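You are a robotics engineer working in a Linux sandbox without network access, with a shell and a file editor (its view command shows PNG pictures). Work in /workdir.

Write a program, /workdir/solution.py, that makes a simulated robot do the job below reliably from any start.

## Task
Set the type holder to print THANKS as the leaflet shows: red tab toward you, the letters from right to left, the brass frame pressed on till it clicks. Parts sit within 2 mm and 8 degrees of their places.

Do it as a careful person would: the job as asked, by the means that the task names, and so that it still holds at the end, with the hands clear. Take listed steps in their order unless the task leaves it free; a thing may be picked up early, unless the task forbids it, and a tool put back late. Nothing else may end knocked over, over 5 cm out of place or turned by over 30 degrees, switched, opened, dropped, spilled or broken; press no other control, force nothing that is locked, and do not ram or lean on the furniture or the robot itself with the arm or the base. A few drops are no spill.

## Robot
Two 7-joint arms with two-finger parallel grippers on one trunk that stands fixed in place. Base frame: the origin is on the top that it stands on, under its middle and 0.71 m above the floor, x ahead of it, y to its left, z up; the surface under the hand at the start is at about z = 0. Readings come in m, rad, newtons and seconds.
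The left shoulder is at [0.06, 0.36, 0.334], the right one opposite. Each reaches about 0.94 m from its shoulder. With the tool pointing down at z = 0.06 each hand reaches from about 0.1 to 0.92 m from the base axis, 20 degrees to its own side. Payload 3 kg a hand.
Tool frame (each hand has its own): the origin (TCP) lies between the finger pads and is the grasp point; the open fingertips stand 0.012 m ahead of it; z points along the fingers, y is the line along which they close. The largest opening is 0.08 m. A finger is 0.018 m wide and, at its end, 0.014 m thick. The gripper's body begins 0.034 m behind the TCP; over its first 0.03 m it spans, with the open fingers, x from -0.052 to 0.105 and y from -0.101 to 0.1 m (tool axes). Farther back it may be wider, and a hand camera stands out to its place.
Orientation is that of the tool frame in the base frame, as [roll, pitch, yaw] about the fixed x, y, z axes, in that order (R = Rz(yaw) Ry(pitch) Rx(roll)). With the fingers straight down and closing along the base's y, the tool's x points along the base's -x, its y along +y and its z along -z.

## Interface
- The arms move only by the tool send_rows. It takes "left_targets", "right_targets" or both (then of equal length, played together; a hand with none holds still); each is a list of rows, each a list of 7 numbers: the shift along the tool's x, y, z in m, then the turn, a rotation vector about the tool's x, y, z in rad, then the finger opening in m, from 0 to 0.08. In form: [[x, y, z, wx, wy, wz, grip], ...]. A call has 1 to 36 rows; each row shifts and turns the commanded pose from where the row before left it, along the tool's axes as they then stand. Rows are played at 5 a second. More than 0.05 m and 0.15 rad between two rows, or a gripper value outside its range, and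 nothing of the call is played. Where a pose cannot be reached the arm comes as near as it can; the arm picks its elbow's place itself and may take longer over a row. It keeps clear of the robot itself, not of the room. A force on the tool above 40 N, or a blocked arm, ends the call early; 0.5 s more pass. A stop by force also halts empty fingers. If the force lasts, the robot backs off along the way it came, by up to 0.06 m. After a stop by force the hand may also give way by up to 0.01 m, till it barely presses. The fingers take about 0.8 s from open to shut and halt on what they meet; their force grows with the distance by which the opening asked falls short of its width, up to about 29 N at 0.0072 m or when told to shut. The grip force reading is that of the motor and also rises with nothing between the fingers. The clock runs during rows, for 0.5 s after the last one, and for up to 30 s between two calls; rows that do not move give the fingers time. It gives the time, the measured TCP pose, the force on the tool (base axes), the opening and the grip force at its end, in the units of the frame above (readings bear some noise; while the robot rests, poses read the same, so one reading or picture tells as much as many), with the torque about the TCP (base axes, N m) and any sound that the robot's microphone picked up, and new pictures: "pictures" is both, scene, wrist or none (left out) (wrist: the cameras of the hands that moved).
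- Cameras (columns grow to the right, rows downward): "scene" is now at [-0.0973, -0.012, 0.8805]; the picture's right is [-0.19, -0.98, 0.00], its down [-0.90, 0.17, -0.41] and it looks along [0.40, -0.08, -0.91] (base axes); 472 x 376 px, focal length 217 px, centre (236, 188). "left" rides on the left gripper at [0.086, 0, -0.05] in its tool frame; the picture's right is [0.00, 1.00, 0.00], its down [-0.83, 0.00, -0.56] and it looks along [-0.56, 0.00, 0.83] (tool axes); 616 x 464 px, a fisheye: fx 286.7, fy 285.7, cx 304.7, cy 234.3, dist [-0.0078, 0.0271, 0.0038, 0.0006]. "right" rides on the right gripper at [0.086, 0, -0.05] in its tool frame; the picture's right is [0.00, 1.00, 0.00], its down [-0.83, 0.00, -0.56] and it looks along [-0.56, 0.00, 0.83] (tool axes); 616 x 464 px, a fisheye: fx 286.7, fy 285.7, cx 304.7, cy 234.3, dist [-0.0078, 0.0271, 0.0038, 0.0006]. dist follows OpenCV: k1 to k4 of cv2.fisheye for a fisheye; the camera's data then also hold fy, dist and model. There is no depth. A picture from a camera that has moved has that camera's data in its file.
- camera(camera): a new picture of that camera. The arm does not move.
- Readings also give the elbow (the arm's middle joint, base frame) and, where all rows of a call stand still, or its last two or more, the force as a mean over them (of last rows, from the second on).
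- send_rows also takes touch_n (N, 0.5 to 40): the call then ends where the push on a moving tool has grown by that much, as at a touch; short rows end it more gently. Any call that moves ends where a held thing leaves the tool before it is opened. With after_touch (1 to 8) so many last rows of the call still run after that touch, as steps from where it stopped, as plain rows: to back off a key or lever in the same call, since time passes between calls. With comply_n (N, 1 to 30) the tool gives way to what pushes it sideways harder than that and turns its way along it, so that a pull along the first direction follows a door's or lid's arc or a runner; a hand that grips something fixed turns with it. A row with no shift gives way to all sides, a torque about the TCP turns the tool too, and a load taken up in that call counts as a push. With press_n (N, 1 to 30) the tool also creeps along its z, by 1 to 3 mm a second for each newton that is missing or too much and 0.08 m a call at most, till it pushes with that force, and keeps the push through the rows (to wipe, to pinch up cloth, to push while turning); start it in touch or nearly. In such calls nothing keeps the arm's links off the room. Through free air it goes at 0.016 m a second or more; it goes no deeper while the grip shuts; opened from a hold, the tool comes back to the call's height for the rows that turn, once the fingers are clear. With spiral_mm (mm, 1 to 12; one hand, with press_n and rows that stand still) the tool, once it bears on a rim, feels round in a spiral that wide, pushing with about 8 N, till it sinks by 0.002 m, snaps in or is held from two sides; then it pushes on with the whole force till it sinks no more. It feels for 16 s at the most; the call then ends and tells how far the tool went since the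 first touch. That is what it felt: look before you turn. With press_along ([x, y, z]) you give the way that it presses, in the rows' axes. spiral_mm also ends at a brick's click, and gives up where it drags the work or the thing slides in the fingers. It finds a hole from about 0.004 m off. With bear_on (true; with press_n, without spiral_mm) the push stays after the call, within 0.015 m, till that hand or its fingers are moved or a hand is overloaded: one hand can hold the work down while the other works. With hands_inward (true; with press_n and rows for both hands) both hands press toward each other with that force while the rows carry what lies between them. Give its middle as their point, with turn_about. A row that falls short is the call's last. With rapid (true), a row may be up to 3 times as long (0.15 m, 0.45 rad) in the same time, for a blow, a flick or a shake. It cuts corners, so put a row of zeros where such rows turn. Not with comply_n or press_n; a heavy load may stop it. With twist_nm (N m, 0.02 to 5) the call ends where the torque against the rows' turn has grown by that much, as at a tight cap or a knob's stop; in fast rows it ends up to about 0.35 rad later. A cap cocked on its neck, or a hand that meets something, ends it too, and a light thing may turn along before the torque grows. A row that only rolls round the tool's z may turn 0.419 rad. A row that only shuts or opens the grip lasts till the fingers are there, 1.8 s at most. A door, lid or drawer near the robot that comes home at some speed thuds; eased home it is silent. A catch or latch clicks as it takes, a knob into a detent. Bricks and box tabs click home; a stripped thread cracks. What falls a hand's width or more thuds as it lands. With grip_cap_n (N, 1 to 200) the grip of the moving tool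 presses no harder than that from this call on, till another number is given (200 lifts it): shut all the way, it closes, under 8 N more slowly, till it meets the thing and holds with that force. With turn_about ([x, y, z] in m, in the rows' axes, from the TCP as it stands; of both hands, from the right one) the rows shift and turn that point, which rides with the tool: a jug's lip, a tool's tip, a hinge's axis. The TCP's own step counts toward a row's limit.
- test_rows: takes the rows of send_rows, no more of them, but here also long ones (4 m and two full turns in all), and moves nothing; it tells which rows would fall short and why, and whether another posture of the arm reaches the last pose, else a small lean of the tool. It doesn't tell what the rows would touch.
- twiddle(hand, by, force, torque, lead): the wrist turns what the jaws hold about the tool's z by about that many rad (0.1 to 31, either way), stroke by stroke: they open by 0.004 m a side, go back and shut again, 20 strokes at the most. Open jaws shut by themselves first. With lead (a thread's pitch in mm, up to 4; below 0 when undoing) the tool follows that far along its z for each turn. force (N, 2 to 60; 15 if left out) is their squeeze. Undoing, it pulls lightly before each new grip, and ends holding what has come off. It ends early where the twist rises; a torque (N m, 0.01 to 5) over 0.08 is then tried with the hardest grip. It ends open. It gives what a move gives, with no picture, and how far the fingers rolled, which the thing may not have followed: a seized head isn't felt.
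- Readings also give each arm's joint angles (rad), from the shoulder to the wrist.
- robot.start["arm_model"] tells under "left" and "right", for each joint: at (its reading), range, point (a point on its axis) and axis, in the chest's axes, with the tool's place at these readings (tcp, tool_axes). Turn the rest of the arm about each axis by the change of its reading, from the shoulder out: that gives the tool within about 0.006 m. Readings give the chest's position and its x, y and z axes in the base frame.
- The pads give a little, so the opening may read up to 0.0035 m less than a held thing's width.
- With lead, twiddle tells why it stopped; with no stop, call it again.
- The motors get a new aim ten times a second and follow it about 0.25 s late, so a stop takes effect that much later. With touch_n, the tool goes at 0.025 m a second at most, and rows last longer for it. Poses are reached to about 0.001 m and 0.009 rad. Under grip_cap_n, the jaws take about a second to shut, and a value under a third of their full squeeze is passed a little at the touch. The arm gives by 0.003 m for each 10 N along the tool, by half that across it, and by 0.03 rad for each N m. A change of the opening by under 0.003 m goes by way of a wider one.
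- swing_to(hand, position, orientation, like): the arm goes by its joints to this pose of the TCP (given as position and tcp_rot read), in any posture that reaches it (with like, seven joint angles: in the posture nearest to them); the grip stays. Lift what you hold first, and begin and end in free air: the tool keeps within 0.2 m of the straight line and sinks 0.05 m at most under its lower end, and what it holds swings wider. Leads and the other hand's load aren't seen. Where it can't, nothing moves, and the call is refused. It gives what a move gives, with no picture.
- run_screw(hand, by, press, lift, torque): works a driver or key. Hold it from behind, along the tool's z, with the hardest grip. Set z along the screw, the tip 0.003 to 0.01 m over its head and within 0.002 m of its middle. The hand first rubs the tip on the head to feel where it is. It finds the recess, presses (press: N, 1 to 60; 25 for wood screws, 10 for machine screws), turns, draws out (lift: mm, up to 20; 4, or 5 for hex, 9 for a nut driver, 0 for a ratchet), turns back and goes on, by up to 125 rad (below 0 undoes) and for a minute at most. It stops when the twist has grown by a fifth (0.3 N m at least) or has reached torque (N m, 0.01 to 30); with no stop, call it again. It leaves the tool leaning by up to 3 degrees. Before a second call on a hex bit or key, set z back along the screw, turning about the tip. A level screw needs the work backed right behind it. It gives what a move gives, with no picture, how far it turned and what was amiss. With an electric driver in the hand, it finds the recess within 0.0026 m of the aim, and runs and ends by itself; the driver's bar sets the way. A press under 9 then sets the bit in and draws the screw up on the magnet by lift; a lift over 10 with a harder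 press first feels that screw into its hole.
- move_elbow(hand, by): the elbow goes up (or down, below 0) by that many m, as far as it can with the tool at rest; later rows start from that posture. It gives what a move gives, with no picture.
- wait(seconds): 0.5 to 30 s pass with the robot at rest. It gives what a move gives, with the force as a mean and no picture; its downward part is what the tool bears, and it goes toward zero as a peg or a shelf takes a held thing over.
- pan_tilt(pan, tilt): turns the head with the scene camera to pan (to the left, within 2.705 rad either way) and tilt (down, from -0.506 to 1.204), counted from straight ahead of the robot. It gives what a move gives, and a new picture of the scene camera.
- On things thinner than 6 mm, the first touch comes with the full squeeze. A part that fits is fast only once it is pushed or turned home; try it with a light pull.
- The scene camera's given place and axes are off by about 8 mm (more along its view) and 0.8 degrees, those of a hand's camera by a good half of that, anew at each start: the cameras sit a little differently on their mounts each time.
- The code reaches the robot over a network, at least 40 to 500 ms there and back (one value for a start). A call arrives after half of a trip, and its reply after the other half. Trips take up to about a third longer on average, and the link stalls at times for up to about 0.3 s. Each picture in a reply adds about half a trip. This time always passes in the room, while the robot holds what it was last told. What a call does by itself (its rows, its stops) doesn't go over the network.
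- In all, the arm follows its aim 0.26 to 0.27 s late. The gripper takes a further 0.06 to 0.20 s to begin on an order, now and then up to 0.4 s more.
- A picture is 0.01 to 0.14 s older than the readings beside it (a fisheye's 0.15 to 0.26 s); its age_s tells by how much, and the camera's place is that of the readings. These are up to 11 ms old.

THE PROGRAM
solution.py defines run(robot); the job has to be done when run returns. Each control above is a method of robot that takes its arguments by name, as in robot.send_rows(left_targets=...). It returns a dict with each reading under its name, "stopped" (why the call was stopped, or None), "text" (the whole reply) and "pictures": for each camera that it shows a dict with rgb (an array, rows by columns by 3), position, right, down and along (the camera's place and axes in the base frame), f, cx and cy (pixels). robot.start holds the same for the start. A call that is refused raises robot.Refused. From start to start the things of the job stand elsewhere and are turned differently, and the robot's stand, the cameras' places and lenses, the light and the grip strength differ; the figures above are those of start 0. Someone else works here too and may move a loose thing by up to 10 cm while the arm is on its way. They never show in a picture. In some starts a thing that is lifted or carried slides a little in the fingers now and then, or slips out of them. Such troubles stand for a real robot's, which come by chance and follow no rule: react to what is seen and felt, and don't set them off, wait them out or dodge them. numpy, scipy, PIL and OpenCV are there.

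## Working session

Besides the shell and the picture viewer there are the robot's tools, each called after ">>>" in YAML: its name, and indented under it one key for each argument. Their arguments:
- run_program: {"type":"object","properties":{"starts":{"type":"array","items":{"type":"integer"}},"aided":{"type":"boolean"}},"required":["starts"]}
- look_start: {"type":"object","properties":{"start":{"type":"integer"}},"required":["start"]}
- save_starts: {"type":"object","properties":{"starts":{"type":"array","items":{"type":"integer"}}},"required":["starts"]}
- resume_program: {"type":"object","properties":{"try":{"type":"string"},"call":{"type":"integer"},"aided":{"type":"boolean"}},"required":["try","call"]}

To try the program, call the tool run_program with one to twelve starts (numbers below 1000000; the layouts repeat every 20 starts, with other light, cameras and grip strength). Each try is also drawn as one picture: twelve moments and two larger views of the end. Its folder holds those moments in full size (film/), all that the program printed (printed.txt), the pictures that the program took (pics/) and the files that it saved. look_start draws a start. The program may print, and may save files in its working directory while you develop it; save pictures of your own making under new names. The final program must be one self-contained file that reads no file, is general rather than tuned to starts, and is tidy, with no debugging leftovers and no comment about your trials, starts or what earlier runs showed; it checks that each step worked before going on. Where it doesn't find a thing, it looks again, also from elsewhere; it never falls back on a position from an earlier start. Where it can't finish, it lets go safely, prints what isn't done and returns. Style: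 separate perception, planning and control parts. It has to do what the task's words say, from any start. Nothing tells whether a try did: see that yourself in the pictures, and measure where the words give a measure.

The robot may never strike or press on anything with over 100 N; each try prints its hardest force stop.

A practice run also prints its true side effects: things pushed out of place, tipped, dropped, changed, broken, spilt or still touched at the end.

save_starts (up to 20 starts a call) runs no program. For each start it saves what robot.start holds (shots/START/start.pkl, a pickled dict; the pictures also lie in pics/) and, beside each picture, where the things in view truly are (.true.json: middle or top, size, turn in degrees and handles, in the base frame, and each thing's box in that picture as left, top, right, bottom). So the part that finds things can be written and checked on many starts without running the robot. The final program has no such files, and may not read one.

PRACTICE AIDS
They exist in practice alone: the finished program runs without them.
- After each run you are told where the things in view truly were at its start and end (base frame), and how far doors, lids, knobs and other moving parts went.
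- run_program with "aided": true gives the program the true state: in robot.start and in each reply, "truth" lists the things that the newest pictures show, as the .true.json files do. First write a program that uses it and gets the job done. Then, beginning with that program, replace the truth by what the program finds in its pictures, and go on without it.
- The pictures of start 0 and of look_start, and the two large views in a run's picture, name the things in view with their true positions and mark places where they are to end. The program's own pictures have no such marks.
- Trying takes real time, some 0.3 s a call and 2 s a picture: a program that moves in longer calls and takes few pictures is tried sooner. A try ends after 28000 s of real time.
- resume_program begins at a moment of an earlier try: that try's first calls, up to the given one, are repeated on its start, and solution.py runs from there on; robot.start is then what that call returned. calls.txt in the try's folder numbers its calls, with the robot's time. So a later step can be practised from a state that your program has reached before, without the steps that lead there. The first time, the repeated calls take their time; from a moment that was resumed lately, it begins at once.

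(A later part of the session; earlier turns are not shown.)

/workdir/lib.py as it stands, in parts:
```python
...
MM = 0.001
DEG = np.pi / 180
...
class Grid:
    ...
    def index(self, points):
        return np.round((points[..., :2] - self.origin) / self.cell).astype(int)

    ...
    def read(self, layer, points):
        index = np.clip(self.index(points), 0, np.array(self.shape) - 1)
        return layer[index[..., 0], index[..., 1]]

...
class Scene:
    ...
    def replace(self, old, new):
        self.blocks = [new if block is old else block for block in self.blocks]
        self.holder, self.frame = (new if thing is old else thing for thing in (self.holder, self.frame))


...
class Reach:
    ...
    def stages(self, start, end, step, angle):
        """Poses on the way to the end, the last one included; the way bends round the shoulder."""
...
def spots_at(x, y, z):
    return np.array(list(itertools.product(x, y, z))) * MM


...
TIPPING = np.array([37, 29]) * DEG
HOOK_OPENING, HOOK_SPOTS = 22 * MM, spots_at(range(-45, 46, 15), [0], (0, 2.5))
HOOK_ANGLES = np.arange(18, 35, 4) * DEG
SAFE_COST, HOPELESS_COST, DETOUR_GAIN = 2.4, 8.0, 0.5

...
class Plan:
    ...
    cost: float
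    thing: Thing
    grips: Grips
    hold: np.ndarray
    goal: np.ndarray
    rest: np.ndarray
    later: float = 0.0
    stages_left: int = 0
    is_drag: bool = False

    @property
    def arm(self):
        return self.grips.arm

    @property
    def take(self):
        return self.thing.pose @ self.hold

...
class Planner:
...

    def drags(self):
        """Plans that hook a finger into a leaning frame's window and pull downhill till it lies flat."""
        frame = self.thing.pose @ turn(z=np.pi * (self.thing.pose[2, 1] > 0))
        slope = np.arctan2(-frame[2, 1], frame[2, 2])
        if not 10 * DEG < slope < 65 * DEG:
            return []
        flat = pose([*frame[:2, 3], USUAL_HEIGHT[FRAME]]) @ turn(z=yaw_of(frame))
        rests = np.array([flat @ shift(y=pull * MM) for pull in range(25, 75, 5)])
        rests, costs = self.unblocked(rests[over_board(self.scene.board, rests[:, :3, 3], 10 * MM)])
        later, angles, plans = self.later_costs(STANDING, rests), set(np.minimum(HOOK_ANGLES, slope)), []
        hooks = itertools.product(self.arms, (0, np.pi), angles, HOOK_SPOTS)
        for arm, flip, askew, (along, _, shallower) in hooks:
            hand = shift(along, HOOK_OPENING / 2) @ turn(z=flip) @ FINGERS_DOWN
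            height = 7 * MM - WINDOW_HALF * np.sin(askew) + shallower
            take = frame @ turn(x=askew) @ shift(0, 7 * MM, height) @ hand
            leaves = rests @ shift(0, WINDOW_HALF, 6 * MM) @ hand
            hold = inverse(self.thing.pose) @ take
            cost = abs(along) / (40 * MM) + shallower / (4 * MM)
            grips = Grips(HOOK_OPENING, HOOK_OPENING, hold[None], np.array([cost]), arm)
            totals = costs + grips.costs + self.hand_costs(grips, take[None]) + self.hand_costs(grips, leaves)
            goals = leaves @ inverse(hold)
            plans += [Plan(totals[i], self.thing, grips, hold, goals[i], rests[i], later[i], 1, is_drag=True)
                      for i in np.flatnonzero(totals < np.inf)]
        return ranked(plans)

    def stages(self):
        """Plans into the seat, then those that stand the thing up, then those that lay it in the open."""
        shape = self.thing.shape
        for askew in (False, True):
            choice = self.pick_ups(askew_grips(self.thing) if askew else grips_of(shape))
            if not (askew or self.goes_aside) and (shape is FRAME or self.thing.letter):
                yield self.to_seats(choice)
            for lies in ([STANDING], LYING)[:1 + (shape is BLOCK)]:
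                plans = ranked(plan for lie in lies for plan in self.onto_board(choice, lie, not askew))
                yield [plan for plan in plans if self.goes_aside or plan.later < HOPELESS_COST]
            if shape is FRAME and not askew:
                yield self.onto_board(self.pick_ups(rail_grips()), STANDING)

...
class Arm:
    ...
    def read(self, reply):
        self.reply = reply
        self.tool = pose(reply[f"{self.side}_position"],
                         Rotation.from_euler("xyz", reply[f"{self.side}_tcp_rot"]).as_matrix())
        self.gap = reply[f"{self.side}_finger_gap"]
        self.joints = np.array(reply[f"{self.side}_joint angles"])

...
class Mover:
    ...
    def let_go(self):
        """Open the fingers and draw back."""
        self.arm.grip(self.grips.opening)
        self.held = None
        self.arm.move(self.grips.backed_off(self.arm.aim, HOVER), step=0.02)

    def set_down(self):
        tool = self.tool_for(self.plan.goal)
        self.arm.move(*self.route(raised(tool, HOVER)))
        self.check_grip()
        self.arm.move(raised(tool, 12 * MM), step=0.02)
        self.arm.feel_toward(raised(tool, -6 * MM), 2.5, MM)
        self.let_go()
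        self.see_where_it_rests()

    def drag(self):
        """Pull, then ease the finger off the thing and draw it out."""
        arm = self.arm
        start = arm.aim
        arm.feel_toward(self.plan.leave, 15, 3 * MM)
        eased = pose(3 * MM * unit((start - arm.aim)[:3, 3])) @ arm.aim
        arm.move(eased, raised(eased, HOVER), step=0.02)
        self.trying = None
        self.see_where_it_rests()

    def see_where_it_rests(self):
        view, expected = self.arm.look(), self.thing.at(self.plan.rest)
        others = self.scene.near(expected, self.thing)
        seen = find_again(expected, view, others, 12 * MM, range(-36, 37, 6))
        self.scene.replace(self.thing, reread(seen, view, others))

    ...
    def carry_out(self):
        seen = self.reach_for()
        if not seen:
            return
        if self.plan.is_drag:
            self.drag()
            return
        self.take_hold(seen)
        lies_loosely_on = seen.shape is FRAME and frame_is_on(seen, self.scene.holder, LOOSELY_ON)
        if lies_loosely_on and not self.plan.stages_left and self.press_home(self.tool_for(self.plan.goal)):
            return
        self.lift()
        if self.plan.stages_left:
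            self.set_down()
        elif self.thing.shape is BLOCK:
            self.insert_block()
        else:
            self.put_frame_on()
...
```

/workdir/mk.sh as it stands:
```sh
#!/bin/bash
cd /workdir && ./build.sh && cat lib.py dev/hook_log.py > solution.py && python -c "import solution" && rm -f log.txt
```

```bash
cd /workdir && cat src/m_survey.py src/n_job.py src/h_scene.py
```

```text
# =============================================================================
# The job: looking round
# =============================================================================
# Camera places for a survey: ahead of and outward from the board's middle, height, and pitch.
SURVEY_PLACES = [(-0.04, 0.19, 0.31, 22), (0.11, 0.19, 0.31, 20), (0.15, 0.055, 0.32, 18),
                 (0.04, 0.07, 0.31, 28), (-0.07, 0.05, 0.28, 18)]


class Surveyor:
    """Takes the pictures from which the whole scene is read."""

    def __init__(self, arms):
        self.arms = arms
        self.board = None

    def find_board(self):
        """Look from high up, from one place after another, till the board is seen."""
        for arm, (ahead, aside) in itertools.product(self.arms, [(0.36, 0.05), (0.36, 0.3), (0.55, 0.15)]):
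            view = arm.look(tool_pose((ahead, aside * arm.reach.outward, 0.42), pitch=25 * DEG))
            found = colour_guesses(BOARD, [view], Grid(view.eye, 0.5, 5 * MM))
            arm.park()
            if found:
                return Thing(BOARD, found[0])
        raise Trouble("the board is not to be seen")

    def overview(self, arm, jitter):
        middle, views = self.board.position * (1, 1, 0), []
        for ahead, aside, height, pitch in SURVEY_PLACES:
            eye = middle + (ahead, aside * arm.reach.outward, height) + jitter
            tool = camera_at(arm.lens.mount, eye, 0, pitch * DEG)
            if not views:
                arm.move(placed(tool, [*tool[:2, 3], TRAVEL_HEIGHT]))
            views.append(arm.look(tool))
        return views

    def calibrate(self, arm, views):
        """Add views of the holder from other sides and correct the camera's mount by them."""
        found = colour_guesses(HOLDER, views, Grid(self.board.position, 0.3, 3 * MM))
        if not found:
            raise Trouble("the holder is not to be seen")
        holder, inward = Thing(HOLDER, found[0]), -arm.reach.outward
        for yaws in ((20, 40), (80, 100), (140, 160)):
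            poses = [aimed_at(arm.lens.mount, holder.position, inward * yaw * DEG, pitch * DEG, 0.22)
                     for yaw in yaws for pitch in (15, 25, 35, 45)]
            tool = min(poses, key=arm.reach.strain)
            if arm.can_follow([tool]):
                views.append(arm.look(tool))
        if not calibrate(arm.lens, holder, views):
            raise Trouble(f"the {arm.side} camera's views of the holder do not agree")

    def survey(self, jitter, before):
        for arm in self.arms:
            arm.park()
            arm.lens = arm.lens or arm.look().lens
        self.board = self.board or self.find_board()
        views = []
        for arm in self.arms:
            own = self.overview(arm, jitter)
            if not arm.lens.calibrated:
                self.calibrate(arm, own)
            arm.park()
            views += own
        guesses = colour_guesses(BOARD, views, Grid(self.board.position, 0.3, 4 * MM), 2)
        score, self.board = find_large(BOARD, guesses, views)
        if score < LEAST_LARGE_SCORE:
            self.board = None
            raise Trouble("the board is not to be seen")
        near, far = 0.09, self.board.position[0] + 0.38
        grid = Grid(((near + far) / 2, self.board.position[1]), ((far - near) / 2, 0.37), 1.5 * MM)
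        return read_scene(views, grid, self.board, before)


# =============================================================================
# The job: step by step
# =============================================================================
MOST_SURVEYS, MOST_STEPS_PER_PART, MOST_REACH_TESTS = 14, 10, 12


def is_at(thing, places):
    return any(np.linalg.norm(thing.position - place) < 6 * MM for place in places)


class Job:
    def __init__(self, robot):
        self.robot = robot
        self.arms = [Arm(robot, side) for side in ("right", "left")]
        self.surveyor = Surveyor(self.arms)
        self.scene = self.mover = None
        self.looked_at, self.troubled_at = [], []
        self.steps = 0

    def make_way_for(self, arm):
        for other in self.arms:
            if other is not arm:
                other.park()
        arm.unwind()

    def forget_refusals(self):
        for arm in self.arms:
            arm.reach.refused = []

    def advance(self, thing, room_for=None):
        """Take the thing one stage further, or out of another plan's way; whether that could be tried.

        The longer a part takes, the more risk is accepted.
        """
        for _ in range(MOST_REACH_TESTS):
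            planner = Planner(self.scene, self.arms, thing, room_for=room_for)
            plans = planner.plans(SAFE_COST + 0.25 * self.steps)
            if not plans:
                break
            plan = plans[0]
            self.make_way_for(plan.arm)
            mover = self.mover = Mover(self.scene, planner.terrain, plan)
            if mover.can_reach(plan.take, plan.leave) and mover.approach():
                mover.carry_out()
                return True
            plan.arm.reach.refused.append(plan.leave if mover.can_reach(plan.take) else plan.take)
        return False

    def clear_way_for(self, thing):
        """Set aside a part of the stamp that keeps the thing from being moved; whether there was one."""
        movable = [other for other in (*self.scene.word_blocks(), self.scene.frame) if other is not thing]
        plans = Planner(self.scene, self.arms, thing, ignored=movable).plans()[:100]
        blockers = [[other for other in movable if other.gap_to(space).min() < 12 * MM]
                    for space in (plan.space for plan in plans)]
        blocked = [(plan, others) for plan, others in zip(plans, blockers) if others]
        plan, others = min(blocked, key=lambda pair: len(pair[1]), default=(None, []))
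        return any(self.advance(other, plan) for other in others)

    def read_next_letter(self):
        """Look closely at a block whose letter is unread or seen twice; whether there was one."""
        scene = self.scene
        letters = [block.letter for block in scene.blocks + scene.seated]
        for block in scene.blocks:
            if (block.letter and letters.count(block.letter) == 1) or is_at(block, self.looked_at):
                continue
            self.looked_at.append(block.position)
            for arm, tool in letter_views(scene, self.arms, block)[:3]:
                self.make_way_for(arm)
                route = Terrain(scene).route(arm.reach, arm.aim, tool, FULL_OPENING)
                if arm.can_follow(route):
                    arm.opening = FULL_OPENING
                    view, others = arm.look(*route), scene.near(block)
                    with contextlib.suppress(Trouble):
                        scene.replace(block, reread(find_again(block, view, others), view, others))
                    return True
        return False

    def step(self):
        """One move of the job, in its order: the holder, the letters, the frame."""
        scene, missing = self.scene, self.scene.missing_letters()
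        if not holder_is_ready(scene):
            things = [scene.holder]
        elif missing:
            things = [block for block in scene.blocks if block.letter == missing[0]]
            if not things and self.read_next_letter():
                return
            things = things or [block for block in scene.blocks if not block.letter]
        else:
            things = [scene.frame]
        if not things:
            raise Trouble(f"the {missing[0]} is not to be seen")
        if not (any(map(self.advance, things)) or any(map(self.clear_way_for, things))):
            self.forget_refusals()
            raise Trouble(f"there is no way to take the {things[0].shape.name}")
        self.steps += 1

    def drop_ghosts(self):
        """Forget an unread block that is one too many and could not be found or gripped before."""
        for block in self.scene.word_blocks():
            surplus = len(self.scene.word_blocks()) > len(self.scene.missing_letters())
            if surplus and not block.letter and is_at(block, self.troubled_at):
                self.scene.blocks.remove(block)

    def learn_from_trouble(self):
        mover = self.mover
        if mover:
            self.troubled_at.append(mover.thing.position)
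            if mover.trying is not None or mover.is_holding:
                mover.arm.reach.refused.append(mover.plan.leave if mover.trying is None else mover.trying)

    def work(self, jitter):
        self.scene = self.surveyor.survey(jitter, self.scene)
        self.looked_at, self.steps = [], 0
        self.drop_ghosts()
        while not self.scene.frame_is_pressed:
            if self.steps == MOST_STEPS_PER_PART:
                raise Trouble("the job is making no headway")
            filled = len(self.scene.filled)
            self.step()
            if len(self.scene.filled) > filled:
                self.steps = 0
                self.forget_refusals()

    def clear_hands(self):
        """Put back what is held and park both hands, as far as that can be done."""
        actions = ([self.mover.put_back] if self.mover else []) + [arm.park for arm in self.arms]
        self.mover = None
        for action in actions:
            with contextlib.suppress(Trouble, self.robot.Refused):
                action()

    def run(self):
        jitters = np.random.default_rng(0).uniform(-1, 1, (MOST_SURVEYS, 3)) * (0.03, 0.03, 0.01)
        jitters[0] = 0
        for jitter in jitters:
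            try:
                self.work(jitter)
                self.clear_hands()
                print(f"Done: the holder is set for {WORD} and the frame is on.")
                return
            except (Trouble, self.robot.Refused, ValueError) as trouble:
                print(f"Looking again: {trouble}")
                self.learn_from_trouble()
                self.clear_hands()
        missing = self.scene.missing_letters() if self.scene else WORD
        print(f"Not done: letters not set: {' '.join(missing) or 'none'}; the frame is not on.")


def run(robot):
    Job(robot).run()
# =============================================================================
# Perception: the whole scene
# =============================================================================
LEAFLET_WIDTH, LEAFLET_HEIGHT, LEAFLET_MARGIN = 0.445, 0.28, 0.013
LEAST_CLUTTER = 10 * MM
LEAST_LARGE_SCORE = 0.38
PRESSED_ON, LOOSELY_ON = 2 * MM, 6 * MM


class Trouble(Exception):
    """A step did not go as planned; the scene has to be looked at afresh."""


@dataclass
class Scene:
    """What stands where. A thing that a hand holds is listed where it was taken from."""

    grid: Grid
    clutter: np.ndarray
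    board: Thing
    holder: Thing
    frame: Thing
    blocks: list = field(default_factory=list)
    filled: set = field(default_factory=set)
    frame_is_pressed: bool = False

    @property
    def seated(self):
        return [Thing(BLOCK, self.holder.pose @ pocket(index), WORD[index]) for index in self.filled]

    def missing_letters(self):
        return [letter for index, letter in enumerate(WORD) if index not in self.filled]

    def word_blocks(self):
        """The loose blocks that are needed or, being unread, may be."""
        missing = self.missing_letters()
        return [block for block in self.blocks if missing and block.letter in (None, *missing)]

    def things(self, *without):
        listed = (self.board, self.holder, self.frame, *self.blocks)
        loose = [thing for thing in listed if thing not in without]
        return loose + (self.seated if self.holder in loose else [])

    def near(self, thing, *without):
        """The other things that may hide a part of it."""
        return [other for other in self.things(thing, self.board, *without)
                if other.gap_to(thing.position[None])[0] < 0.12]

    def replace(self, old, new):
        self.blocks = [new if block is old else block for block in self.blocks]
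        self.holder, self.frame = (new if thing is old else thing for thing in (self.holder, self.frame))


def seat_error(thing, seat, half_turn):
    """The largest distance of a corner from where it is when the thing is seated."""
    turns = (0, np.pi) if half_turn else (0,)
    here = transform(thing.pose, thing.shape.corners)
    return min(np.linalg.norm(transform(seat @ turn(z=angle), thing.shape.corners) - here, axis=1).max()
               for angle in turns)


def is_seated(block, holder, index):
    return (block.letter == WORD[index] and
            seat_error(block, holder.pose @ pocket(index), block.letter in HALF_TURN_LETTERS) < 3.5 * MM)


def frame_is_on(frame, holder, play):
    """The frame lies round the letters, no corner more than play above its seat."""
    seat = holder.pose @ FRAME_SEAT
    heights = transform(inverse(seat) @ frame.pose, FRAME.corners)[:, 2] - FRAME.corners[:, 2]
    return seat_error(frame, seat, True) < play + 3 * MM and heights.max() < play


def levelled(thing):
    """The thing without a tilt that is only noise."""
    if tilt_of(thing.pose) > 2 * DEG:
        return thing
    return thing.at(pose(thing.position) @ turn(z=yaw_of(thing.pose)))


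def stood_level(block, views, others):
    """A block that is seen nearly upright, set level on the table or the board if that fits."""
    floor = BOARD_HEIGHT * (block.position[2] > POCKET_DEPTH + BOARD_HEIGHT / 2)
    level = block.at(pose([*block.position[:2], floor + POCKET_DEPTH]) @ turn(z=yaw_of(block.pose)))
    if tilt_of(block.pose) > 10 * DEG or distance(level.pose, block.pose) > 3 * MM:
        return block
    views = nearest_views(block.position, views, 6)
    level = fit(level, views, RESTING, others, (3, 2, 2))
    return level if agreement(level, views, others) > 0.8 * agreement(block, views, others) else block


def leaflet_heights(points, grid, board):
    """The heights of the leaning leaflet, from the plane that most high points lie on."""
    heights = np.zeros(grid.shape, np.float32)
    points = points[(points[:, 2] > 20 * MM) & (board.gap_to(points * (1, 1, 0)) > 30 * MM)]
    best = np.zeros(0, bool)
    for picks in np.random.default_rng(0).integers(len(points) or 1, size=(300 * (len(points) > 0), 3)):
        normal = unit(np.cross(*(points[picks[1:]] - points[picks[0]])))
        if 0.1 < abs(normal[2]) < 0.8:
            best = max(best, np.abs((points - points[picks[0]]) @ normal) < 2.5 * MM, key=np.sum)
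    if best.sum() < 600:
        return heights
    middle = points[best].mean(0)
    normal = np.linalg.svd(points[best] - middle, full_matrices=False)[2][2]
    along = unit(np.cross(normal, UP))
    along *= np.sign((middle - board.position) @ along)
    printed = points[best & (points[:, 2] > min(45 * MM, middle[2]))]
    near_end = np.percentile((printed - middle) @ along, 0.7) - LEAFLET_MARGIN
    cells = grid.cells() - middle
    beside = (cells @ along > near_end) & (cells @ along < near_end + LEAFLET_WIDTH)
    return np.clip(5 * MM - cells @ normal / normal[2], 0, LEAFLET_HEIGHT).astype(np.float32) * beside


def unexplained(points, things):
    """Whether each point lies apart from all of the things."""
    apart = np.ones(len(points), bool)
    for thing in things:
        apart &= thing.gap_to(points) > 4.5 * MM
    return apart


def clutter_heights(points, grid):
    """A height map from stray edge points; what stands high is taken to widen downward."""
    company = cKDTree(points).query_ball_point(points, 5 * MM, return_length=True)
    points = points[company >= np.where(points[:, 2] > 20 * MM, 22, 8)]
    heights = grid.highest(np.c_[points[:, :2], np.maximum(points[:, 2] + MM, LEAST_CLUTTER)])
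    cone = np.where(heights > 40 * MM, heights, 0)
    for _ in range(int(0.05 / grid.cell)):
        cone = np.maximum(cone, grid.grown(cone, grid.cell) - 2.2 * grid.cell)
    return np.maximum(heights, cone)


def is_over_a_pocket(block, holder):
    misses = [offset(holder.pose @ pocket(index), block.pose)[:2] for index in range(len(WORD))]
    return tilt_of(block.pose) < 20 * DEG and np.linalg.norm(misses, axis=1).min() < 6 * MM


def is_plausible(block, others):
    """It neither floats nor sinks into something else."""
    skin = block.skin
    solid = [other for other in others if not (other.shape is HOLDER and is_over_a_pocket(block, other))]
    sunk = any(np.mean(other.gap_to(skin) == 0) > 0.25 for other in solid)
    borne = block.bottom < 15 * MM or any(other.gap_to(skin).min() < 3 * MM for other in others)
    return borne and not sunk and block.bottom > -4 * MM


def pocket_block(holder, index, views, others):
    """The block that stands in a pocket, if one does."""
    guess = Thing(BLOCK, holder.pose @ pocket(index))
    views = nearest_views(transform(guess.pose, LETTER_LEVEL * UP), views, 4)
    readings = [read_letter(guess.at(guess.pose @ shift(x * MM, y * MM)), views, others)
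                for x, y in itertools.product((0, -1.2, 1.2), repeat=2)]
    block, _ = max(readings, key=lambda reading: reading[1] or 0)
    if block.letter is None:
        return None
    return fit(block, views, spread(2, 3, 3, 3), others, (3, 2, 2))


def find_stamp(views, grid, leaflet, brassy_points, before):
    """The holder and the frame; the pictures of them on the leaflet do not count."""
    coarse = Grid(grid.cells().mean((0, 1)), np.array(grid.shape) * grid.cell / 2, 3 * MM)

    def guesses(shape):
        found = colour_guesses(shape, views, coarse, 6)
        return [guess for guess in found if not grid.read(leaflet, guess[:3, 3])][:2]

    score, frame = find_large(FRAME, guesses(FRAME), views)
    if score < 0.7:
        leaning = find_large(FRAME, leaning_guesses(brassy_points, views), views)
        score, frame = max((score, frame), leaning, key=lambda pair: pair[0])
    if score < LEAST_LARGE_SCORE:
        raise Trouble("the frame is not to be seen")
    last_seen, letters = ([before.holder.pose], before.seated) if before else ([], [])
    if letters and frame_is_on(frame, before.holder, LOOSELY_ON):
        return before.holder, frame
    score, holder = find_large(HOLDER, guesses(HOLDER) + last_seen, views, [frame, *letters])
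    if score < LEAST_LARGE_SCORE:
        raise Trouble("the holder is not to be seen")
    # Only the tab tells the holder's ends apart, and the frame may hide it.
    if letters and holder.pose[:3, 0] @ before.holder.pose[:3, 0] < 0:
        holder = holder.at(holder.pose @ turn(z=np.pi))
    return levelled(holder), frame


def filled_pockets(scene, views, before):
    """The pockets that hold their letters; one that the frame covers is taken to be as before."""
    filled, covered = set(), frame_leans_on_holder(scene)
    for index in range(len(WORD)):
        block = pocket_block(scene.holder, index, views, scene.things(scene.board))
        if block and is_seated(block, scene.holder, index) or covered and before and index in before.filled:
            filled.add(index)
    return filled


def frame_leans_on_holder(scene):
    high_points = scene.frame.skin[scene.frame.skin[:, 2] > scene.holder.position[2]]
    return len(high_points) > 0 and scene.holder.gap_to(high_points).min() < 18 * MM


def add_blocks(scene, seeds, views):
    """List the blocks that are found at the seeds; the doubtful ones too while letters are lacking."""
    def add(block):
        if is_plausible(block, scene.things()):
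            scene.blocks.append(stood_level(block, views, scene.things(scene.board)))

    doubtful = []
    for seed in seeds[scene.board.gap_to(seeds) < 0.22]:
        if all(block.gap_to(seed[None])[0] > 6 * MM for block in scene.blocks):
            score, block = find_block(seed, views, scene.things(scene.board))
            if score > 0.42:
                add(block)
            elif score > 0.28:
                doubtful.append((score, block))
    for _, block in sorted(doubtful, key=lambda pair: -pair[0]):
        if len(scene.word_blocks()) < len(scene.missing_letters()):
            add(block)


def read_scene(views, grid, board, before=None):
    """Everything on the table, from views all over it."""
    points, cues = edge_points(views, grid, np.r_[-6:54:2, 54:130:3] * MM)
    leaflet = leaflet_heights(points, grid, board)
    stray = grid.read(grid.grown(leaflet, 6 * MM), points) == 0
    holder, frame = find_stamp(views, grid, leaflet, points[stray & (cues[:, BRASS] > 0.3)], before)
    scene = Scene(grid, None, board, holder, frame)
    scene.filled = filled_pockets(scene, views, before)

    stray &= unexplained(points, scene.things())
    taken = np.maximum(leaflet, grid.highest(np.vstack([thing.skin for thing in scene.things()])))
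    add_blocks(scene, block_seeds(points[stray], cues[stray], views, grid, taken)[:16], views)
    # The like edges of the pockets, and those of the frame, match each other and show as points in the air.
    over_holder = holder.gap_to(points * (1, 1, 0) + holder.position[2] * UP) < MM
    stray &= ~over_holder & (frame.gap_to(points) > 10 * MM)
    points = points[stray & unexplained(points, scene.blocks) & (points[:, 2] > -3 * MM)]
    scene.clutter = np.maximum(leaflet, clutter_heights(points, grid))
    return scene
```

```bash
cd /workdir && cp -r src src_bak_052 && python - <<'E'
import re
p='src/j_planning.py'; s=open(p).read()
a=s.index('    def drags(self):'); b=s.index('    def stages(self):')
s=s[:a]+s[b:]
s=s.replace('''HOOK_OPENING, HOOK_SPOTS = 22 * MM, spots_at(range(-45, 46, 15), [0], (0, 2.5))
HOOK_ANGLES = np.arange(18, 35, 4) * DEG
''','')
s=s.replace('''    is_drag: bool = False
''','')
open(p,'w').write(s)
p='src/l_handling.py'; s=open(p).read()
a=s.index('    def drag(self):'); b=s.index('    def see_where_it_rests(self):')
s=s[:a]+s[b:]
s=s.replace('''        if self.plan.is_drag:
            self.drag()
            return
''','')
s=s.replace('''        self.let_go()
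        self.see_where_it_rests()

    def see_where_it_rests(self):
''','''        self.let_go()
''')
open(p,'w').write(s)
E
./build.sh; grep -n "WINDOW_HALF\|USUAL_HEIGHT\|is_drag\|drag" lib.py dev/hook*.py; awk 'length>110' lib.py; python -m pyflakes lib.py 2>&1 | head; sed -n '/def set_down/,/def put_back/p' src/l_handling.py; cat dev/hook_log.py dev/hook_drop.py; cat mkresume.sh
```

```text
lib.py:155:WINDOW_HALF = 10.9 * MM
lib.py:254:    window = edges_of(np.array([box(138.8, 2 * WINDOW_HALF / MM, (-2.5, 0))]), 4 * MM)
lib.py:277:USUAL_HEIGHT = {BOARD: BOARD_HEIGHT, HOLDER: BOARD_HEIGHT + HOLDER_HEIGHT, FRAME: BOARD_HEIGHT + 14.5 * MM}
lib.py:771:    height = USUAL_HEIGHT[shape]
lib.py:795:        level = pose([*guess[:2, 3], USUAL_HEIGHT[shape]]) @ turn(z=yaw_of(guess))
python3.13: No module named pyflakes
    def set_down(self):
        tool = self.tool_for(self.plan.goal)
        self.arm.move(*self.route(raised(tool, HOVER)))
        self.check_grip()
        self.arm.move(raised(tool, 12 * MM), step=0.02)
        self.arm.feel_toward(raised(tool, -6 * MM), 2.5, MM)
        self.let_go()
        view, expected = self.arm.look(), self.thing.at(self.plan.rest)
        others = self.scene.near(expected, self.thing)
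        seen = find_again(expected, view, others, 12 * MM, range(-36, 37, 6))
        self.scene.replace(self.thing, reread(seen, view, others))

    def put_back(self):


# ---------------- dev hooks ----------------
import pickle, time as _time
_LOG=open('log.txt','w'); _T=[0.0]; _TR={}; _N=[0]; _V=[0]
def L(*a): print(f'[{_N[0]} {_T[0]:.0f}s]',*a,file=_LOG,flush=True)
def _mm(v): return np.round(np.asarray(v)*1e3,1).tolist()
def _d6(a,b): o=offset(a,b); return f'{_mm(o[:3])} {np.round(o[3:]/DEG,1).tolist()}'
class _Counting:
    def __init__(s,r): s._r=r; s.start=r.start; s.Refused=r.Refused
    def __getattr__(s,n):
        f=getattr(s._r,n)
        def g(**k):
            _N[0]+=1; r=f(**k)
            if n=='test_rows':
                if 'fall short' in r['text']: L('  test:',r['text'][:170])
                return r
            _T[0]=r.get('time_s',_T[0])
            for t in r.get('truth') or []: _TR[t['name']]=t
            extra=[l for l in r['text'].split('\n') if l.startswith(('stopped','heard','the right tool','the left tool')) or 'out of reach' in l]
            if extra or n!='send_rows': L('  >>',n,' | '.join(e[:125] for e in extra),'F',[r[h+'_contact_force'] for h in ('left','right') if h+'_targets' in k])
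            return r
        return g
def _pv(v): return (v.rgb.astype('u1'),v.tool,v.gap,dict(vars(v.lens)))
def _pt(t): return (t.shape.name,t.pose,t.letter)
def _dump(kind,view,**k):
    _V[0]+=1; pickle.dump(dict(view=_pv(view),**k),open(f'v{_V[0]:03d}_{kind}.pkl','wb')); return _V[0]
def _truth(t):
    c=transform(t.pose,{BLOCK:[0,0,.002],HOLDER:[0,0,-.011],FRAME:[0,0,-.007]}[t.shape])
    o=[x for x in _TR.values() if t.shape.name in x['name']]
    if not o: return ''
    x=min(o,key=lambda x:np.linalg.norm(c-x['centre'])); return f"truth {x['name'][:8]} {_mm(c-x['centre'])} tilt {x.get('tilt')}"
_rs=read_scene; _S=[0]
def read_scene(views,grid,board,before):
    ls=list(dict.fromkeys(v.lens for v in views)); _S[0]+=1
    pickle.dump(dict(views=[(ls.index(v.lens),v.rgb.astype('u1'),v.tool,v.gap) for v in views],lens=[vars(l) for l in ls],board=board.pose,truth=dict(_TR)),open('sv.pkl' if _S[0]==1 else f'sv{_S[0]}.pkl','wb'))
    sc=_rs(views,grid,board,before)
    L('SCENE filled',sc.filled,'holder',_mm(sc.holder.position),round(yaw_of(sc.holder.pose)/DEG,1),'frame',_mm(sc.frame.position),'t%.0f'%(tilt_of(sc.frame.pose)/DEG),' '.join(f'{b.letter}@{b.position[0]*1e3:.0f},{b.position[1]*1e3:.0f},{b.position[2]*1e3:.0f}t{tilt_of(b.pose)/DEG:.0f}' for b in sc.blocks))
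    return sc
_fa=find_again
def find_again(thing,view,others,*a,**k):
    n=_dump('again',view,thing=_pt(thing),others=[_pt(o) for o in others],a=a,k=k)
    try: r=_fa(thing,view,others,*a,**k)
    except Trouble: L(f'  v{n} again',thing.shape.name,'FAILED',_truth(thing)); raise
    L(f'  v{n} again',thing.shape.name,'%.2f'%score_of(r,view,others),_d6(thing.pose,r.pose),_truth(r)); return r
_fh=find_held
def find_held(held,view):
    n=_dump('held',view,thing=_pt(held))
    r=_fh(held,view); w=r.at(view.tool@r.pose)
    L(f'  v{n} held','%.2f'%agreement(w,[view]),_d6(np.eye(4),r.pose@inverse(held.pose)),'gap %.1f'%(view.gap*1e3),_truth(w)); return r
_co=Mover.carry_out
def _carry(s):
    p=s.plan; t=p.thing.pose@p.hold; g=p.goal@p.hold; pit=lambda t: np.degrees(np.arcsin(t[2,0]))
    L(f"PLAN {p.thing.shape.name} {p.thing.letter} tilt{tilt_of(p.thing.pose)/DEG:.0f} {p.arm.side} c{p.cost:.1f} w{p.grips.width*1e3:.0f}/{p.grips.opening*1e3:.0f} y{p.arm.reach.yaw(t)/DEG:.0f}p{pit(t):.0f}>y{p.arm.reach.yaw(g)/DEG:.0f}p{pit(g):.0f}",'SEAT' if not p.stages_left else f"lean{np.linalg.norm(offset(p.rest,p.goal)[3:])/DEG:.0f} rest{tilt_of(p.rest)/DEG:.0f} at {_mm(p.rest[:2,3])} later {p.later:.1f}")
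    pickle.dump(dict(grid=s.scene.grid.__dict__,clutter=s.scene.clutter.astype('f2'),board=s.scene.board.pose,holder=s.scene.holder.pose,frame=s.scene.frame.pose,blocks=[(b.pose,b.letter) for b in s.scene.blocks],filled=s.scene.filled,take=t,leave=g),open(f'p{_N[0]:03d}.pkl','wb'))
    _co(s)
Mover.carry_out=_carry
_lu=Mover.line_up
def _line(s,tool,*a):
    s.arm._seat=tool; _lu(s,tool,*a)
Mover.line_up=_line
_pr=Arm.press
def _press(s,f,**k):
    r=_pr(s,f,**k); L('  pressed',f,k,_mm(s.tool[:3,3]-getattr(s,'_seat',s.tool)[:3,3]),r); return r
Arm.press=_press
_pb=pocket_block
def pocket_block(holder,index,views,others):
    r=_pb(holder,index,views,others)
    if len(views)==1: L('  pocket',index,r and (r.letter,round(seat_error(r,holder.pose@pocket(index),True)*1e3,1)))
    return r
_fo=frame_is_on
def frame_is_on(f,h,p):
    r=_fo(f,h,p)
    if distance(f.pose,h.pose)<.02: L('  frame_is_on',r,_d6(h.pose@FRAME_SEAT,f.pose))
    return r
_ti=Trouble.__init__
def _tinit(s,*a): _ti(s,*a); L('TROUBLE',*a)
Trouble.__init__=_tinit
_run=run
def run(robot):
    t0=_time.time(); _run(_Counting(robot)); L('END real %.0f s'%(_time.time()-t0))
_lt=Job.learn_from_trouble
def _learn(s):
    import sys,traceback
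    if not isinstance(sys.exc_info()[1],Trouble): L('TROUBLE EXC',traceback.format_exc())
    _lt(s)
Job.learn_from_trouble=_learn
_rr=reread
def reread(t,v,o):
    r=_rr(t,v,o)
    if r.letter!=t.letter: L('  READ',t.letter,'->',r.letter)
    return r
_cds=Arm.come_down_straight
def _straight(s,t):
    j=np.round(s.joints/DEG).astype(int).tolist(); _cds(s,t); L('  STRAIGHTENED',j,'->',np.round(s.joints/DEG).astype(int).tolist())
Arm.come_down_straight=_straight

_ft=Arm.feel_toward
def _feel(s,t,f,step):
    r=_ft(s,t,f,step)
    if f==TOUCH_FORCE and step==MM: L('  felt',r,_mm(s.tool[:3,3]-s._seat[:3,3]))
    return r
Arm.feel_toward=_feel

_cg=Mover.check_grip
def _check(s):
    a=s.arm
    if s.thing.shape is not BLOCK or not s.is_holding or a.gap>s.grips.opening-4*MM: L(f'  grip gap {a.gap*1e3:.1f} of {s.grips.width*1e3:.1f}/{s.grips.opening*1e3:.0f} F',a.reply[a.side+'_finger_force'],a.reply[a.side+'_contact_force'],'at',_mm(a.tool[:3,3]),'hold',_mm(s.plan.hold[:3,3]),_truth(s.held.at(a.tool@s.held.pose)))
    _cg(s)
Mover.check_grip=_check

_ph=Mover.press_home
def _phome(s,tool):
    s.arm._seat=tool; return _ph(s,tool)
Mover.press_home=_phome


# ---- practice only: let the frame fall on its way, to test the recovery ----
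_RNG=[None]; _LEFT=[DROPS]
_lu3=Mover.line_up
def _drop(s,tool,height):
    if _RNG[0] is None: _RNG[0]=np.random.default_rng(SEED+int(abs(s.scene.board.position[0])*1e7)%100000)
    if s.thing.shape is FRAME and _LEFT[0]:
        _LEFT[0]-=1; f=_RNG[0].uniform(0.1,1.15); arm=s.arm
        over=raised(tool,arm.aim[2,3]-tool[2,3])
        p=(1-min(f,1))*arm.aim[:3,3]+min(f,1)*over[:3,3]-UP*max(f-1,0)/0.15*0.024
        arm.move(placed(arm.aim,p),step=0.02)
        arm.grip(s.grips.width+0.01); arm.move(raised(arm.aim,0.03)); arm.grip(0.045); L('DROPPED',round(f,2),_mm(p-tool[:3,3])); s.check_grip()
    return _lu3(s,tool,height)
Mover.line_up=_drop
_nw=[0]; _lt3=Job.learn_from_trouble
def _lt4(s):
    import sys
    _lt3(s); _nw[0]=_nw[0]+1 if 'no way' in str(sys.exc_info()[1]) or 'not to be seen' in str(sys.exc_info()[1]) else 0
    if _nw[0]>=3: raise SystemError('give up')
Job.learn_from_trouble=_lt4
_run3=run
def run(robot):
    try: _run3(robot)
    except SystemError: print('gave up')
#!/bin/bash
# mkresume.sh RUN [extra hook text]
cd /workdir/dev && python gencal.py $1 >/dev/null && cd /workdir && ./mk.sh && (echo; cat /tmp/calhook.py; echo "$2"; [ -n "$3" ] && cat $3; true) >> solution.py && python -c "import solution" && rm -f log.txt
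```

```bash
cd /workdir && cat dev/gencal.py; ls runs | tail -15; cat lg.sh
```

```text
import sys
from rp import *
run=sys.argv[1]; d=pickle.load(open(f'/workdir/runs/{run}/sv.pkl','rb'))
corr={k:(inverse(l['given_mount'])@l['mount']).tolist() for k,l in zip(('right','left'),d['lens'])}
P=[pickle.load(open(p,'rb')) for p in sorted(glob.glob(f'/workdir/runs/{run}/p*.pkl'))]; P=[x for x in P if len(x['filled'])==6][0]
sys.stdout=open('/tmp/calhook.py','w')
print('_CORR=',corr)
print('_BOARD=np.array(',d['board'].tolist(),'); _H=np.array(',P['holder'].tolist(),')')
print('''
_ji=Job.__init__
def _jinit(s,robot):
    _ji(s,robot); s.surveyor.board=Thing(BOARD,_BOARD)
    s.scene=Scene(None,None,s.surveyor.board,Thing(HOLDER,_H),None,[],set(range(6)))
    for a in s.arms:
        a.park(); l=a.look().lens; l.mount=l.given_mount@np.array(_CORR[a.side]); l.calibrated=True
Job.__init__=_jinit
''')
048_start116
048_start119
049_start117
050_start0
050_start1
050_start17
050_start2
050_start3
050_start4
050_start5
050_start6
050_start7
050_start8
051_start0
052_start0
#!/bin/bash
# compact log view
sed 's/the force on the tool changed by as much as was asked.*F/TOUCH F/; s/stopped in row/row/; s/; the comm[a-z ]*//; s/tool went since the first touch/went/; s/it sank and bears again, or is held from two sides/sank/; s/send_rows //; s/np.float64//; s/-0\.0\([],]\)/0\1/g; s/ 0\.0\([],]\)/ 0\1/g; s/\[0\.0,/[0,/g; s/, /,/g' /workdir/runs/$1/log.txt | grep -v swing_to | cut -c1-${2:-200}
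```

```bash
cd /workdir && export OMP_NUM_THREADS=1 && ./mkresume.sh 050_start8 "MOST_SURVEYS=3" && echo ok
```

```text
ok
```

>>> resume_program:
  try: "050_start8"
  call: 433
  aided: true

```text
start 8: the program ran to its end; ended at 826 s after 43 calls; force stops 0; side effects: none; picture: runs/053_start8/film.png
truly, at the start (base frame, m): type holder middle [0.291, 0.006, 0.023], turned -91.0 degrees; letter t block middle [0.362, 0.155, 0.01], turned -168.0 degrees; letter h block middle [0.522, 0.091, 0.014], turned 96.0 degrees; letter a block middle [0.509, 0.022, 0.014], turned 56.0 degrees; letter n block middle [0.329, -0.112, 0.026], turned 73.0 degrees; letter k block middle [0.516, -0.048, 0.014], turned 129.0 degrees; letter s block middle [0.465, 0.083, 0.026], turned 18.0 degrees; brass frame middle [0.219, 0.007, 0.02], turned -91.0 degrees; stamp leaflet middle [0.665, 0.181, 0.133], turned -93.0 degrees; phone stand middle [0.452, -0.223, 0.037], turned -114.0 degrees; flask lid middle [0.767, -0.138, 0.147], turned -90.0 degrees; olive gel pen cap middle [0.45, 0.164, 0.004], turned 81.0 degrees; letter l block middle [0.438, -0.027, 0.026], turned -91.0 degrees; frosted gel pen cap middle [0.369, 0.187, 0.004], turned -101.0 degrees; vacuum flask middle [0.767, -0.138, 0.073], turned -90.0 degrees; plain twin-tip pen cap middle [0.372, 0.262, 0.004], turned -142.0 degrees
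truly, at the end (base frame, m): type holder middle [0.291, 0.006, 0.023], turned -91.0 degrees; letter t block middle [0.294, -0.053, 0.036], turned -91.0 degrees; letter h block middle [0.295, -0.03, 0.036], turned -91.0 degrees; letter a block middle [0.295, -0.006, 0.036], turned -91.0 degrees; letter n block middle [0.296, 0.017, 0.036], turned 89.0 degrees; letter k block middle [0.296, 0.041, 0.036], turned -91.0 degrees; letter s block middle [0.296, 0.064, 0.036], turned -91.0 degrees; brass frame middle [0.296, 0.006, 0.03], turned -91.0 degrees; pen holder middle [0.477, 0.575, 0.051], turned -84.0 degrees; grey rollerball pen middle [0.334, 0.565, 0.005], turned -92.0 degrees; wooden pen tray middle [0.285, -0.55, 0.012], turned 0.0 degrees; olive gel pen middle [0.333, 0.529, 0.004], turned -94.0 degrees; thick black marker middle [0.332, 0.503, 0.008], turned -97.0 degrees; aqua click pen middle [0.4, 0.506, 0.005], turned -104.0 degrees; black brush pen middle [0.373, 0.484, 0.005], turned -98.0 degrees; long double marker cap middle [0.302, 0.483, 0.006], turned 81.0 degrees
truly, parts that move: pen button slides from 0 (shut) to 5 (open) mm: -0 at the start, -0 to -0 on the way, -0 at the end; right table drawer slides from 0 (shut) to 280 (open) mm: 0 at the start, 0 to 0 on the way, 0 at the end
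Done: the holder is set for THANKS and the frame is on.
```

```bash
cd /workdir && ./lg.sh 053_start8 170 | tail -25
```

```text
[28 784s]   frame_is_on True [-0.1,-0.4,1.9] [-0.1,1.8,-179.8]
[28 784s] SCENE filled {0,1,2,3,4,5} holder [296.0,5.3,34.0] -90.8 frame [295.6,5.4,38.3] t1 E@376,34,24t0 L@438,-27,24t0
[32 808s] PLAN frame None tilt1 right c0.7 w54/66 y89p-0>y89p-0 SEAT
[33 809s]   v1 again frame 0.89 [0.4,-0.2,0] [0.6,-0.3,-0.1] truth brass fr [-0.1,-0.2,0.4] tilt 0
[36 813s]   grip gap 53.9 of 54.0/66 F 39.6 [0.1,0.3,-0.3] at [295.5,5.2,38.6] hold [0,0,0] truth brass fr [-0.4,-0.2,0.4] tilt 0
[36 813s]   frame_is_on True [-0.5,-0.2,1.9] [-0.5,0.8,-179.9]
[37 815s]   >> the right went: [0.0001,-0.0003,-0.0007] | heard: snap | row 4 (right hand): sankF [[-0.5,-0.4,-0.7]]
[37 815s]   pressed 14 {'spiral_mm': 3} [-0.2,0.2,0.7] True
[40 818s]   v2 again frame 0.77 [0.3,0.2,0] [0,0,0.3] truth brass fr [-0.2,-0.4,-0.5] tilt 0
[40 818s]   frame_is_on True [-0.3,-0.2,0] [0,0,-179.7]
[43 826s] END real 74 s
```

```bash
cd /workdir && export OMP_NUM_THREADS=1 && ./mkresume.sh 050_start2 "MOST_SURVEYS=3" && echo ok
```

```text
ok
```

>>> resume_program:
  try: "050_start2"
  call: 423
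  aided: true

```text
start 2: the program ran to its end; ended at 1086 s after 71 calls; force stops 0; side effects: olive pen/cap was pushed out of place; picture: runs/054_start2/film.png
truly, at the start (base frame, m): type holder middle [0.245, 0.06, 0.023], turned -90.0 degrees; letter t block middle [0.457, -0.094, 0.014], turned 60.0 degrees; letter h block middle [0.474, 0.045, 0.014], turned 102.0 degrees; letter a block middle [0.469, 0.182, 0.014], turned 51.0 degrees; letter n block middle [0.311, -0.1, 0.012], turned -161.0 degrees; letter k block middle [0.216, -0.053, 0.026], turned 97.0 degrees; letter s block middle [0.325, 0.021, 0.026], turned 133.0 degrees; brass frame middle [0.173, 0.06, 0.02], turned -90.0 degrees; flask lid middle [0.717, -0.088, 0.147], turned -90.0 degrees; vacuum flask middle [0.717, -0.088, 0.073], turned -90.0 degrees; stamp leaflet middle [0.624, 0.191, 0.133], turned -94.0 degrees; remote control middle [0.679, -0.142, 0.007], turned -99.0 degrees; frosted glass bowl middle [0.693, -0.27, 0.021], turned -90.0 degrees; olive gel pen cap middle [0.4, 0.214, 0.004], turned 81.0 degrees; frosted gel pen cap middle [0.319, 0.237, 0.004], turned -102.0 degrees; plain twin-tip pen cap middle [0.322, 0.312, 0.004], turned -142.0 degrees
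truly, at the end (base frame, m): type holder middle [0.245, 0.06, 0.023], turned -90.0 degrees; letter t block middle [0.25, 0.001, 0.036], turned -91.0 degrees; letter h block middle [0.25, 0.024, 0.036], turned 90.0 degrees; letter a block middle [0.25, 0.048, 0.036], turned -90.0 degrees; letter n block middle [0.25, 0.071, 0.036], turned -90.0 degrees; letter k block middle [0.25, 0.095, 0.036], turned -91.0 degrees; letter s block middle [0.25, 0.118, 0.036], turned 90.0 degrees; brass frame middle [0.25, 0.06, 0.03], turned -91.0 degrees; pen holder middle [0.427, 0.626, 0.051], turned -83.0 degrees; aqua click pen middle [0.35, 0.556, 0.005], turned -104.0 degrees; thick black marker middle [0.282, 0.553, 0.008], turned -97.0 degrees; grey rollerball pen middle [0.284, 0.615, 0.005], turned -92.0 degrees; black brush pen middle [0.323, 0.534, 0.005], turned -98.0 degrees; black double marker middle [0.317, 0.522, 0.005], turned -99.0 degrees; peach gel pen middle [0.296, 0.515, 0.005], turned -99.0 degrees; grey twin-tip pen middle [0.287, 0.506, 0.004], turned -100.0 degrees
truly, parts that move: pen button slides from 0 (shut) to 5 (open) mm: -0 at the start, -0 to -0 on the way, -0 at the end
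Done: the holder is set for THANKS and the frame is on.
```

```bash
cd /workdir && ./lg.sh 054_start2 170 | tail -32; ./lg.sh 050_start2 170 | grep -E "SCENE|PLAN|TROUBLE|DROPPED|pressed|END|heard" | head -40
```

```text
[28 988s] SCENE filled {0,1,2,3,4,5} holder [250.1,59.6,34.0] -90.0 frame [308.7,61.4,39.1] t32 L@393,30,24t0
[32 1004s] PLAN frame None tilt32 left c2.8 w14/24 y-182p24>y-180p-8 lean0 rest0 at [164.6,14.9] later 0.6
[33 1006s]   v1 again frame 0.85 [-0.6,-0.3,0.2] [-0.3,-0.4,0.4] truth brass fr [-0.9,0.9,0.1] tilt 32
[39 1016s]   grip gap 13.3 of 13.6/24 F 36.3 [0.4,-0.1,0.3] at [304.5,-13.7,41.0] hold [76.0,0.5,2.0] truth brass fr [-1.0,0,0.2] tilt 32
[40 1017s]   grip gap 13.3 of 13.6/24 F 36.7 [0.5,0.1,-0.8] at [303.6,-13.8,87.1] hold [76.0,0.5,2.0] truth brass fr [-1.2,-0.1,1.1] tilt 32
[41 1020s]   grip gap 13.3 of 13.6/24 F 36.9 [0.2,-0.3,-1.7] at [163.7,-63.2,76.0] hold [76.0,0.5,2.0] truth brass fr [0.1,-0.2,1.1] tilt 0
[43 1025s]   >> row 16 (left hand): TOUCH F [[0,0.3,-1.2]]
[46 1030s]   v2 again frame 0.93 [-0.3,-2.1,0] [0,0,-0.4] truth brass fr [-0.5,0.2,-0.5] tilt 0
[53 1048s] PLAN frame None tilt0 right c0.6 w54/66 y90p-0>y90p0 SEAT
[54 1051s]   v3 again frame 0.88 [0.6,0.9,0] [0,0,0.1] truth brass fr [0.4,-0.3,-0.5] tilt 0
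[57 1056s]   grip gap 53.5 of 54.0/66 F 37.8 [0,-0.3,-0.7] at [162.7,14.2,28.7] hold [0,0,2.0] truth brass fr [-0.2,-0.3,-0.5] tilt 0
[58 1059s]   grip gap 53.5 of 54.0/66 F 38.4 [0,0.3,-2.5] at [162.2,14.1,73.8] hold [0,0,2.0] truth brass fr [0.3,-0.4,-0.4] tilt 0
[60 1062s]   grip gap 53.5 of 54.0/66 F 38.3 [-0.1,-0.2,-1.5] at [172.8,58.6,79.2] hold [0,0,2.0] truth brass fr [-0.1,0.1,0] tilt 0
[60 1062s]   v4 held 0.84 [-0.2,-0.2,0.7] [0,-0.4,-0.1] gap 53.5 truth brass fr [0.1,0.3,-0.7] tilt 0
[60 1062s]   v5 again holder 0.84 [0.5,0.2,0] [0,0,0.1] truth type hol [5.3,-0.8,0] tilt 0
[66 1073s]   >> the right went: [-0.0002,-0.0003,-0.0008] | heard: snap | row 4 (right hand): sankF [[0.1,1.2,-2.4]]
[66 1073s]   pressed 14 {'spiral_mm': 3} [0.2,0.2,-0.8] True
[69 1078s]   v6 again frame 0.86 [-0.6,-0.2,0] [0,0,-0.3] truth brass fr [0.1,-0.2,-0.6] tilt 0
[69 1078s]   frame_is_on True [-0.6,-0.2,0] [0,0,-0.3]
[71 1086s] END real 167 s
[56 113s] SCENE filled set() holder [249.9,60.0,34.0] -90.0 frame [172.8,60.0,26.5] t0 None@311,-98,13t102 T@457,-94,12t0 E@330,90,24t0 H@474,45,12t0 S@325,21,24t0 L@393,
[60 150s] PLAN block T tilt0 left c0.5 w20/32 y-121p10>y-105p10 lean0 rest0 at [389.4,105.3] later 0.7
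[76 178s] PLAN block T tilt0 left c0.7 w20/32 y-16p0>y-180p0 SEAT
[92 210s]   pressed 10 {'spiral_mm': 3} [1.1,-0.6,2.4] False
[102 234s] PLAN block H tilt0 right c0.0 w20/32 y13p-5>y75p-5 lean0 rest0 at [359.4,135.3] later 0.7
[109 247s] TROUBLE the block is not held as it should be
[139 316s] SCENE filled {0} holder [249.5,59.9,34.1] -90.1 frame [172.5,59.9,26.5] t0 None@310,-98,13t102 E@330,90,24t0 H@400,208,12t0 S@325,21,24t0 L@393,30,24t0 A@468,1
[143 339s] PLAN block H tilt0 left c0.7 w20/32 y36p0>y-90p0 SEAT
[158 368s]   pressed 10 {'spiral_mm': 3} [0.3,-0.5,0.2] False
[167 392s] PLAN block A tilt0 right c0.1 w20/32 y142p15>y-0p11 lean4 rest0 at [359.5,-44.8] later 0.7
[183 424s] PLAN block A tilt0 right c0.7 w20/32 y90p-0>y90p-0 SEAT
[206 477s] PLAN block N tilt103 left c0.0 w20/32 y-70p3>y-15p3 lean0 rest103 at [314.5,-44.9] later 1.2
[226 519s] PLAN block N tilt102 right c1.3 w20/32 y165p-27>y105p55 lean20 rest0 at [404.3,90.2] later 0.7
[246 567s] PLAN block N tilt0 right c0.7 w20/32 y15p0>y90p-0 SEAT
[262 601s]   pressed 10 {'spiral_mm': 3} [1.2,-0.2,0.3] False
[271 622s] PLAN block K tilt0 left c0.0 w20/32 y-172p0>y-90p0 lean0 rest0 at [344.5,-44.9] later 0.7
[290 662s] PLAN block K tilt0 right c0.7 w20/32 y-1p-0>y90p-0 SEAT
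[312 699s] PLAN block S tilt0 right c0.7 w20/32 y133p0>y90p-0 SEAT
[324 723s]   pressed 10 {'spiral_mm': 3} [0.4,0.3,0.1] False
[331 731s] PLAN frame None tilt0 right c1.9 w54/66 y90p-0>y90p-0 SEAT
[345 752s] DROPPED 1.03 [0,0,37.7]
[345 752s] TROUBLE the frame is not held as it should be
[376 819s] SCENE filled {0,1,2,3,4,5} holder [249.1,61.6,34.0] -92.0 frame [250.3,59.5,38.1] t1 E@330,90,24t0 L@393,30,24t0
[380 846s] PLAN frame None tilt1 right c1.5 w54/66 y90p-0>y88p0 SEAT
[393 867s] DROPPED 0.25 [59.4,0.8,42.0]
[393 867s] TROUBLE the frame is not held as it should be
[423 931s] SCENE filled {0,1,2,3,4,5} holder [250.2,59.7,34.0] -90.0 frame [308.6,61.3,39.1] t32 L@393,30,24t0
[423 931s] TROUBLE there is no way to take the frame
[449 998s] SCENE filled {0,1,2,3,4,5} holder [250.1,59.7,34.0] -90.1 frame [308.6,61.5,39.4] t32 L@393,30,24t0
[449 998s] TROUBLE there is no way to take the frame
[475 1064s] SCENE filled {0,1,2,3,4,5} holder [250.2,59.8,34.0] -90.0 frame [308.7,61.4,39.0] t32 L@393,30,24t0
[475 1064s] TROUBLE there is no way to take the frame
```

```bash
cd /workdir && export OMP_NUM_THREADS=1 && ./mkresume.sh 050_start4 "MOST_SURVEYS=3" && echo ok
```

```text
ok
```

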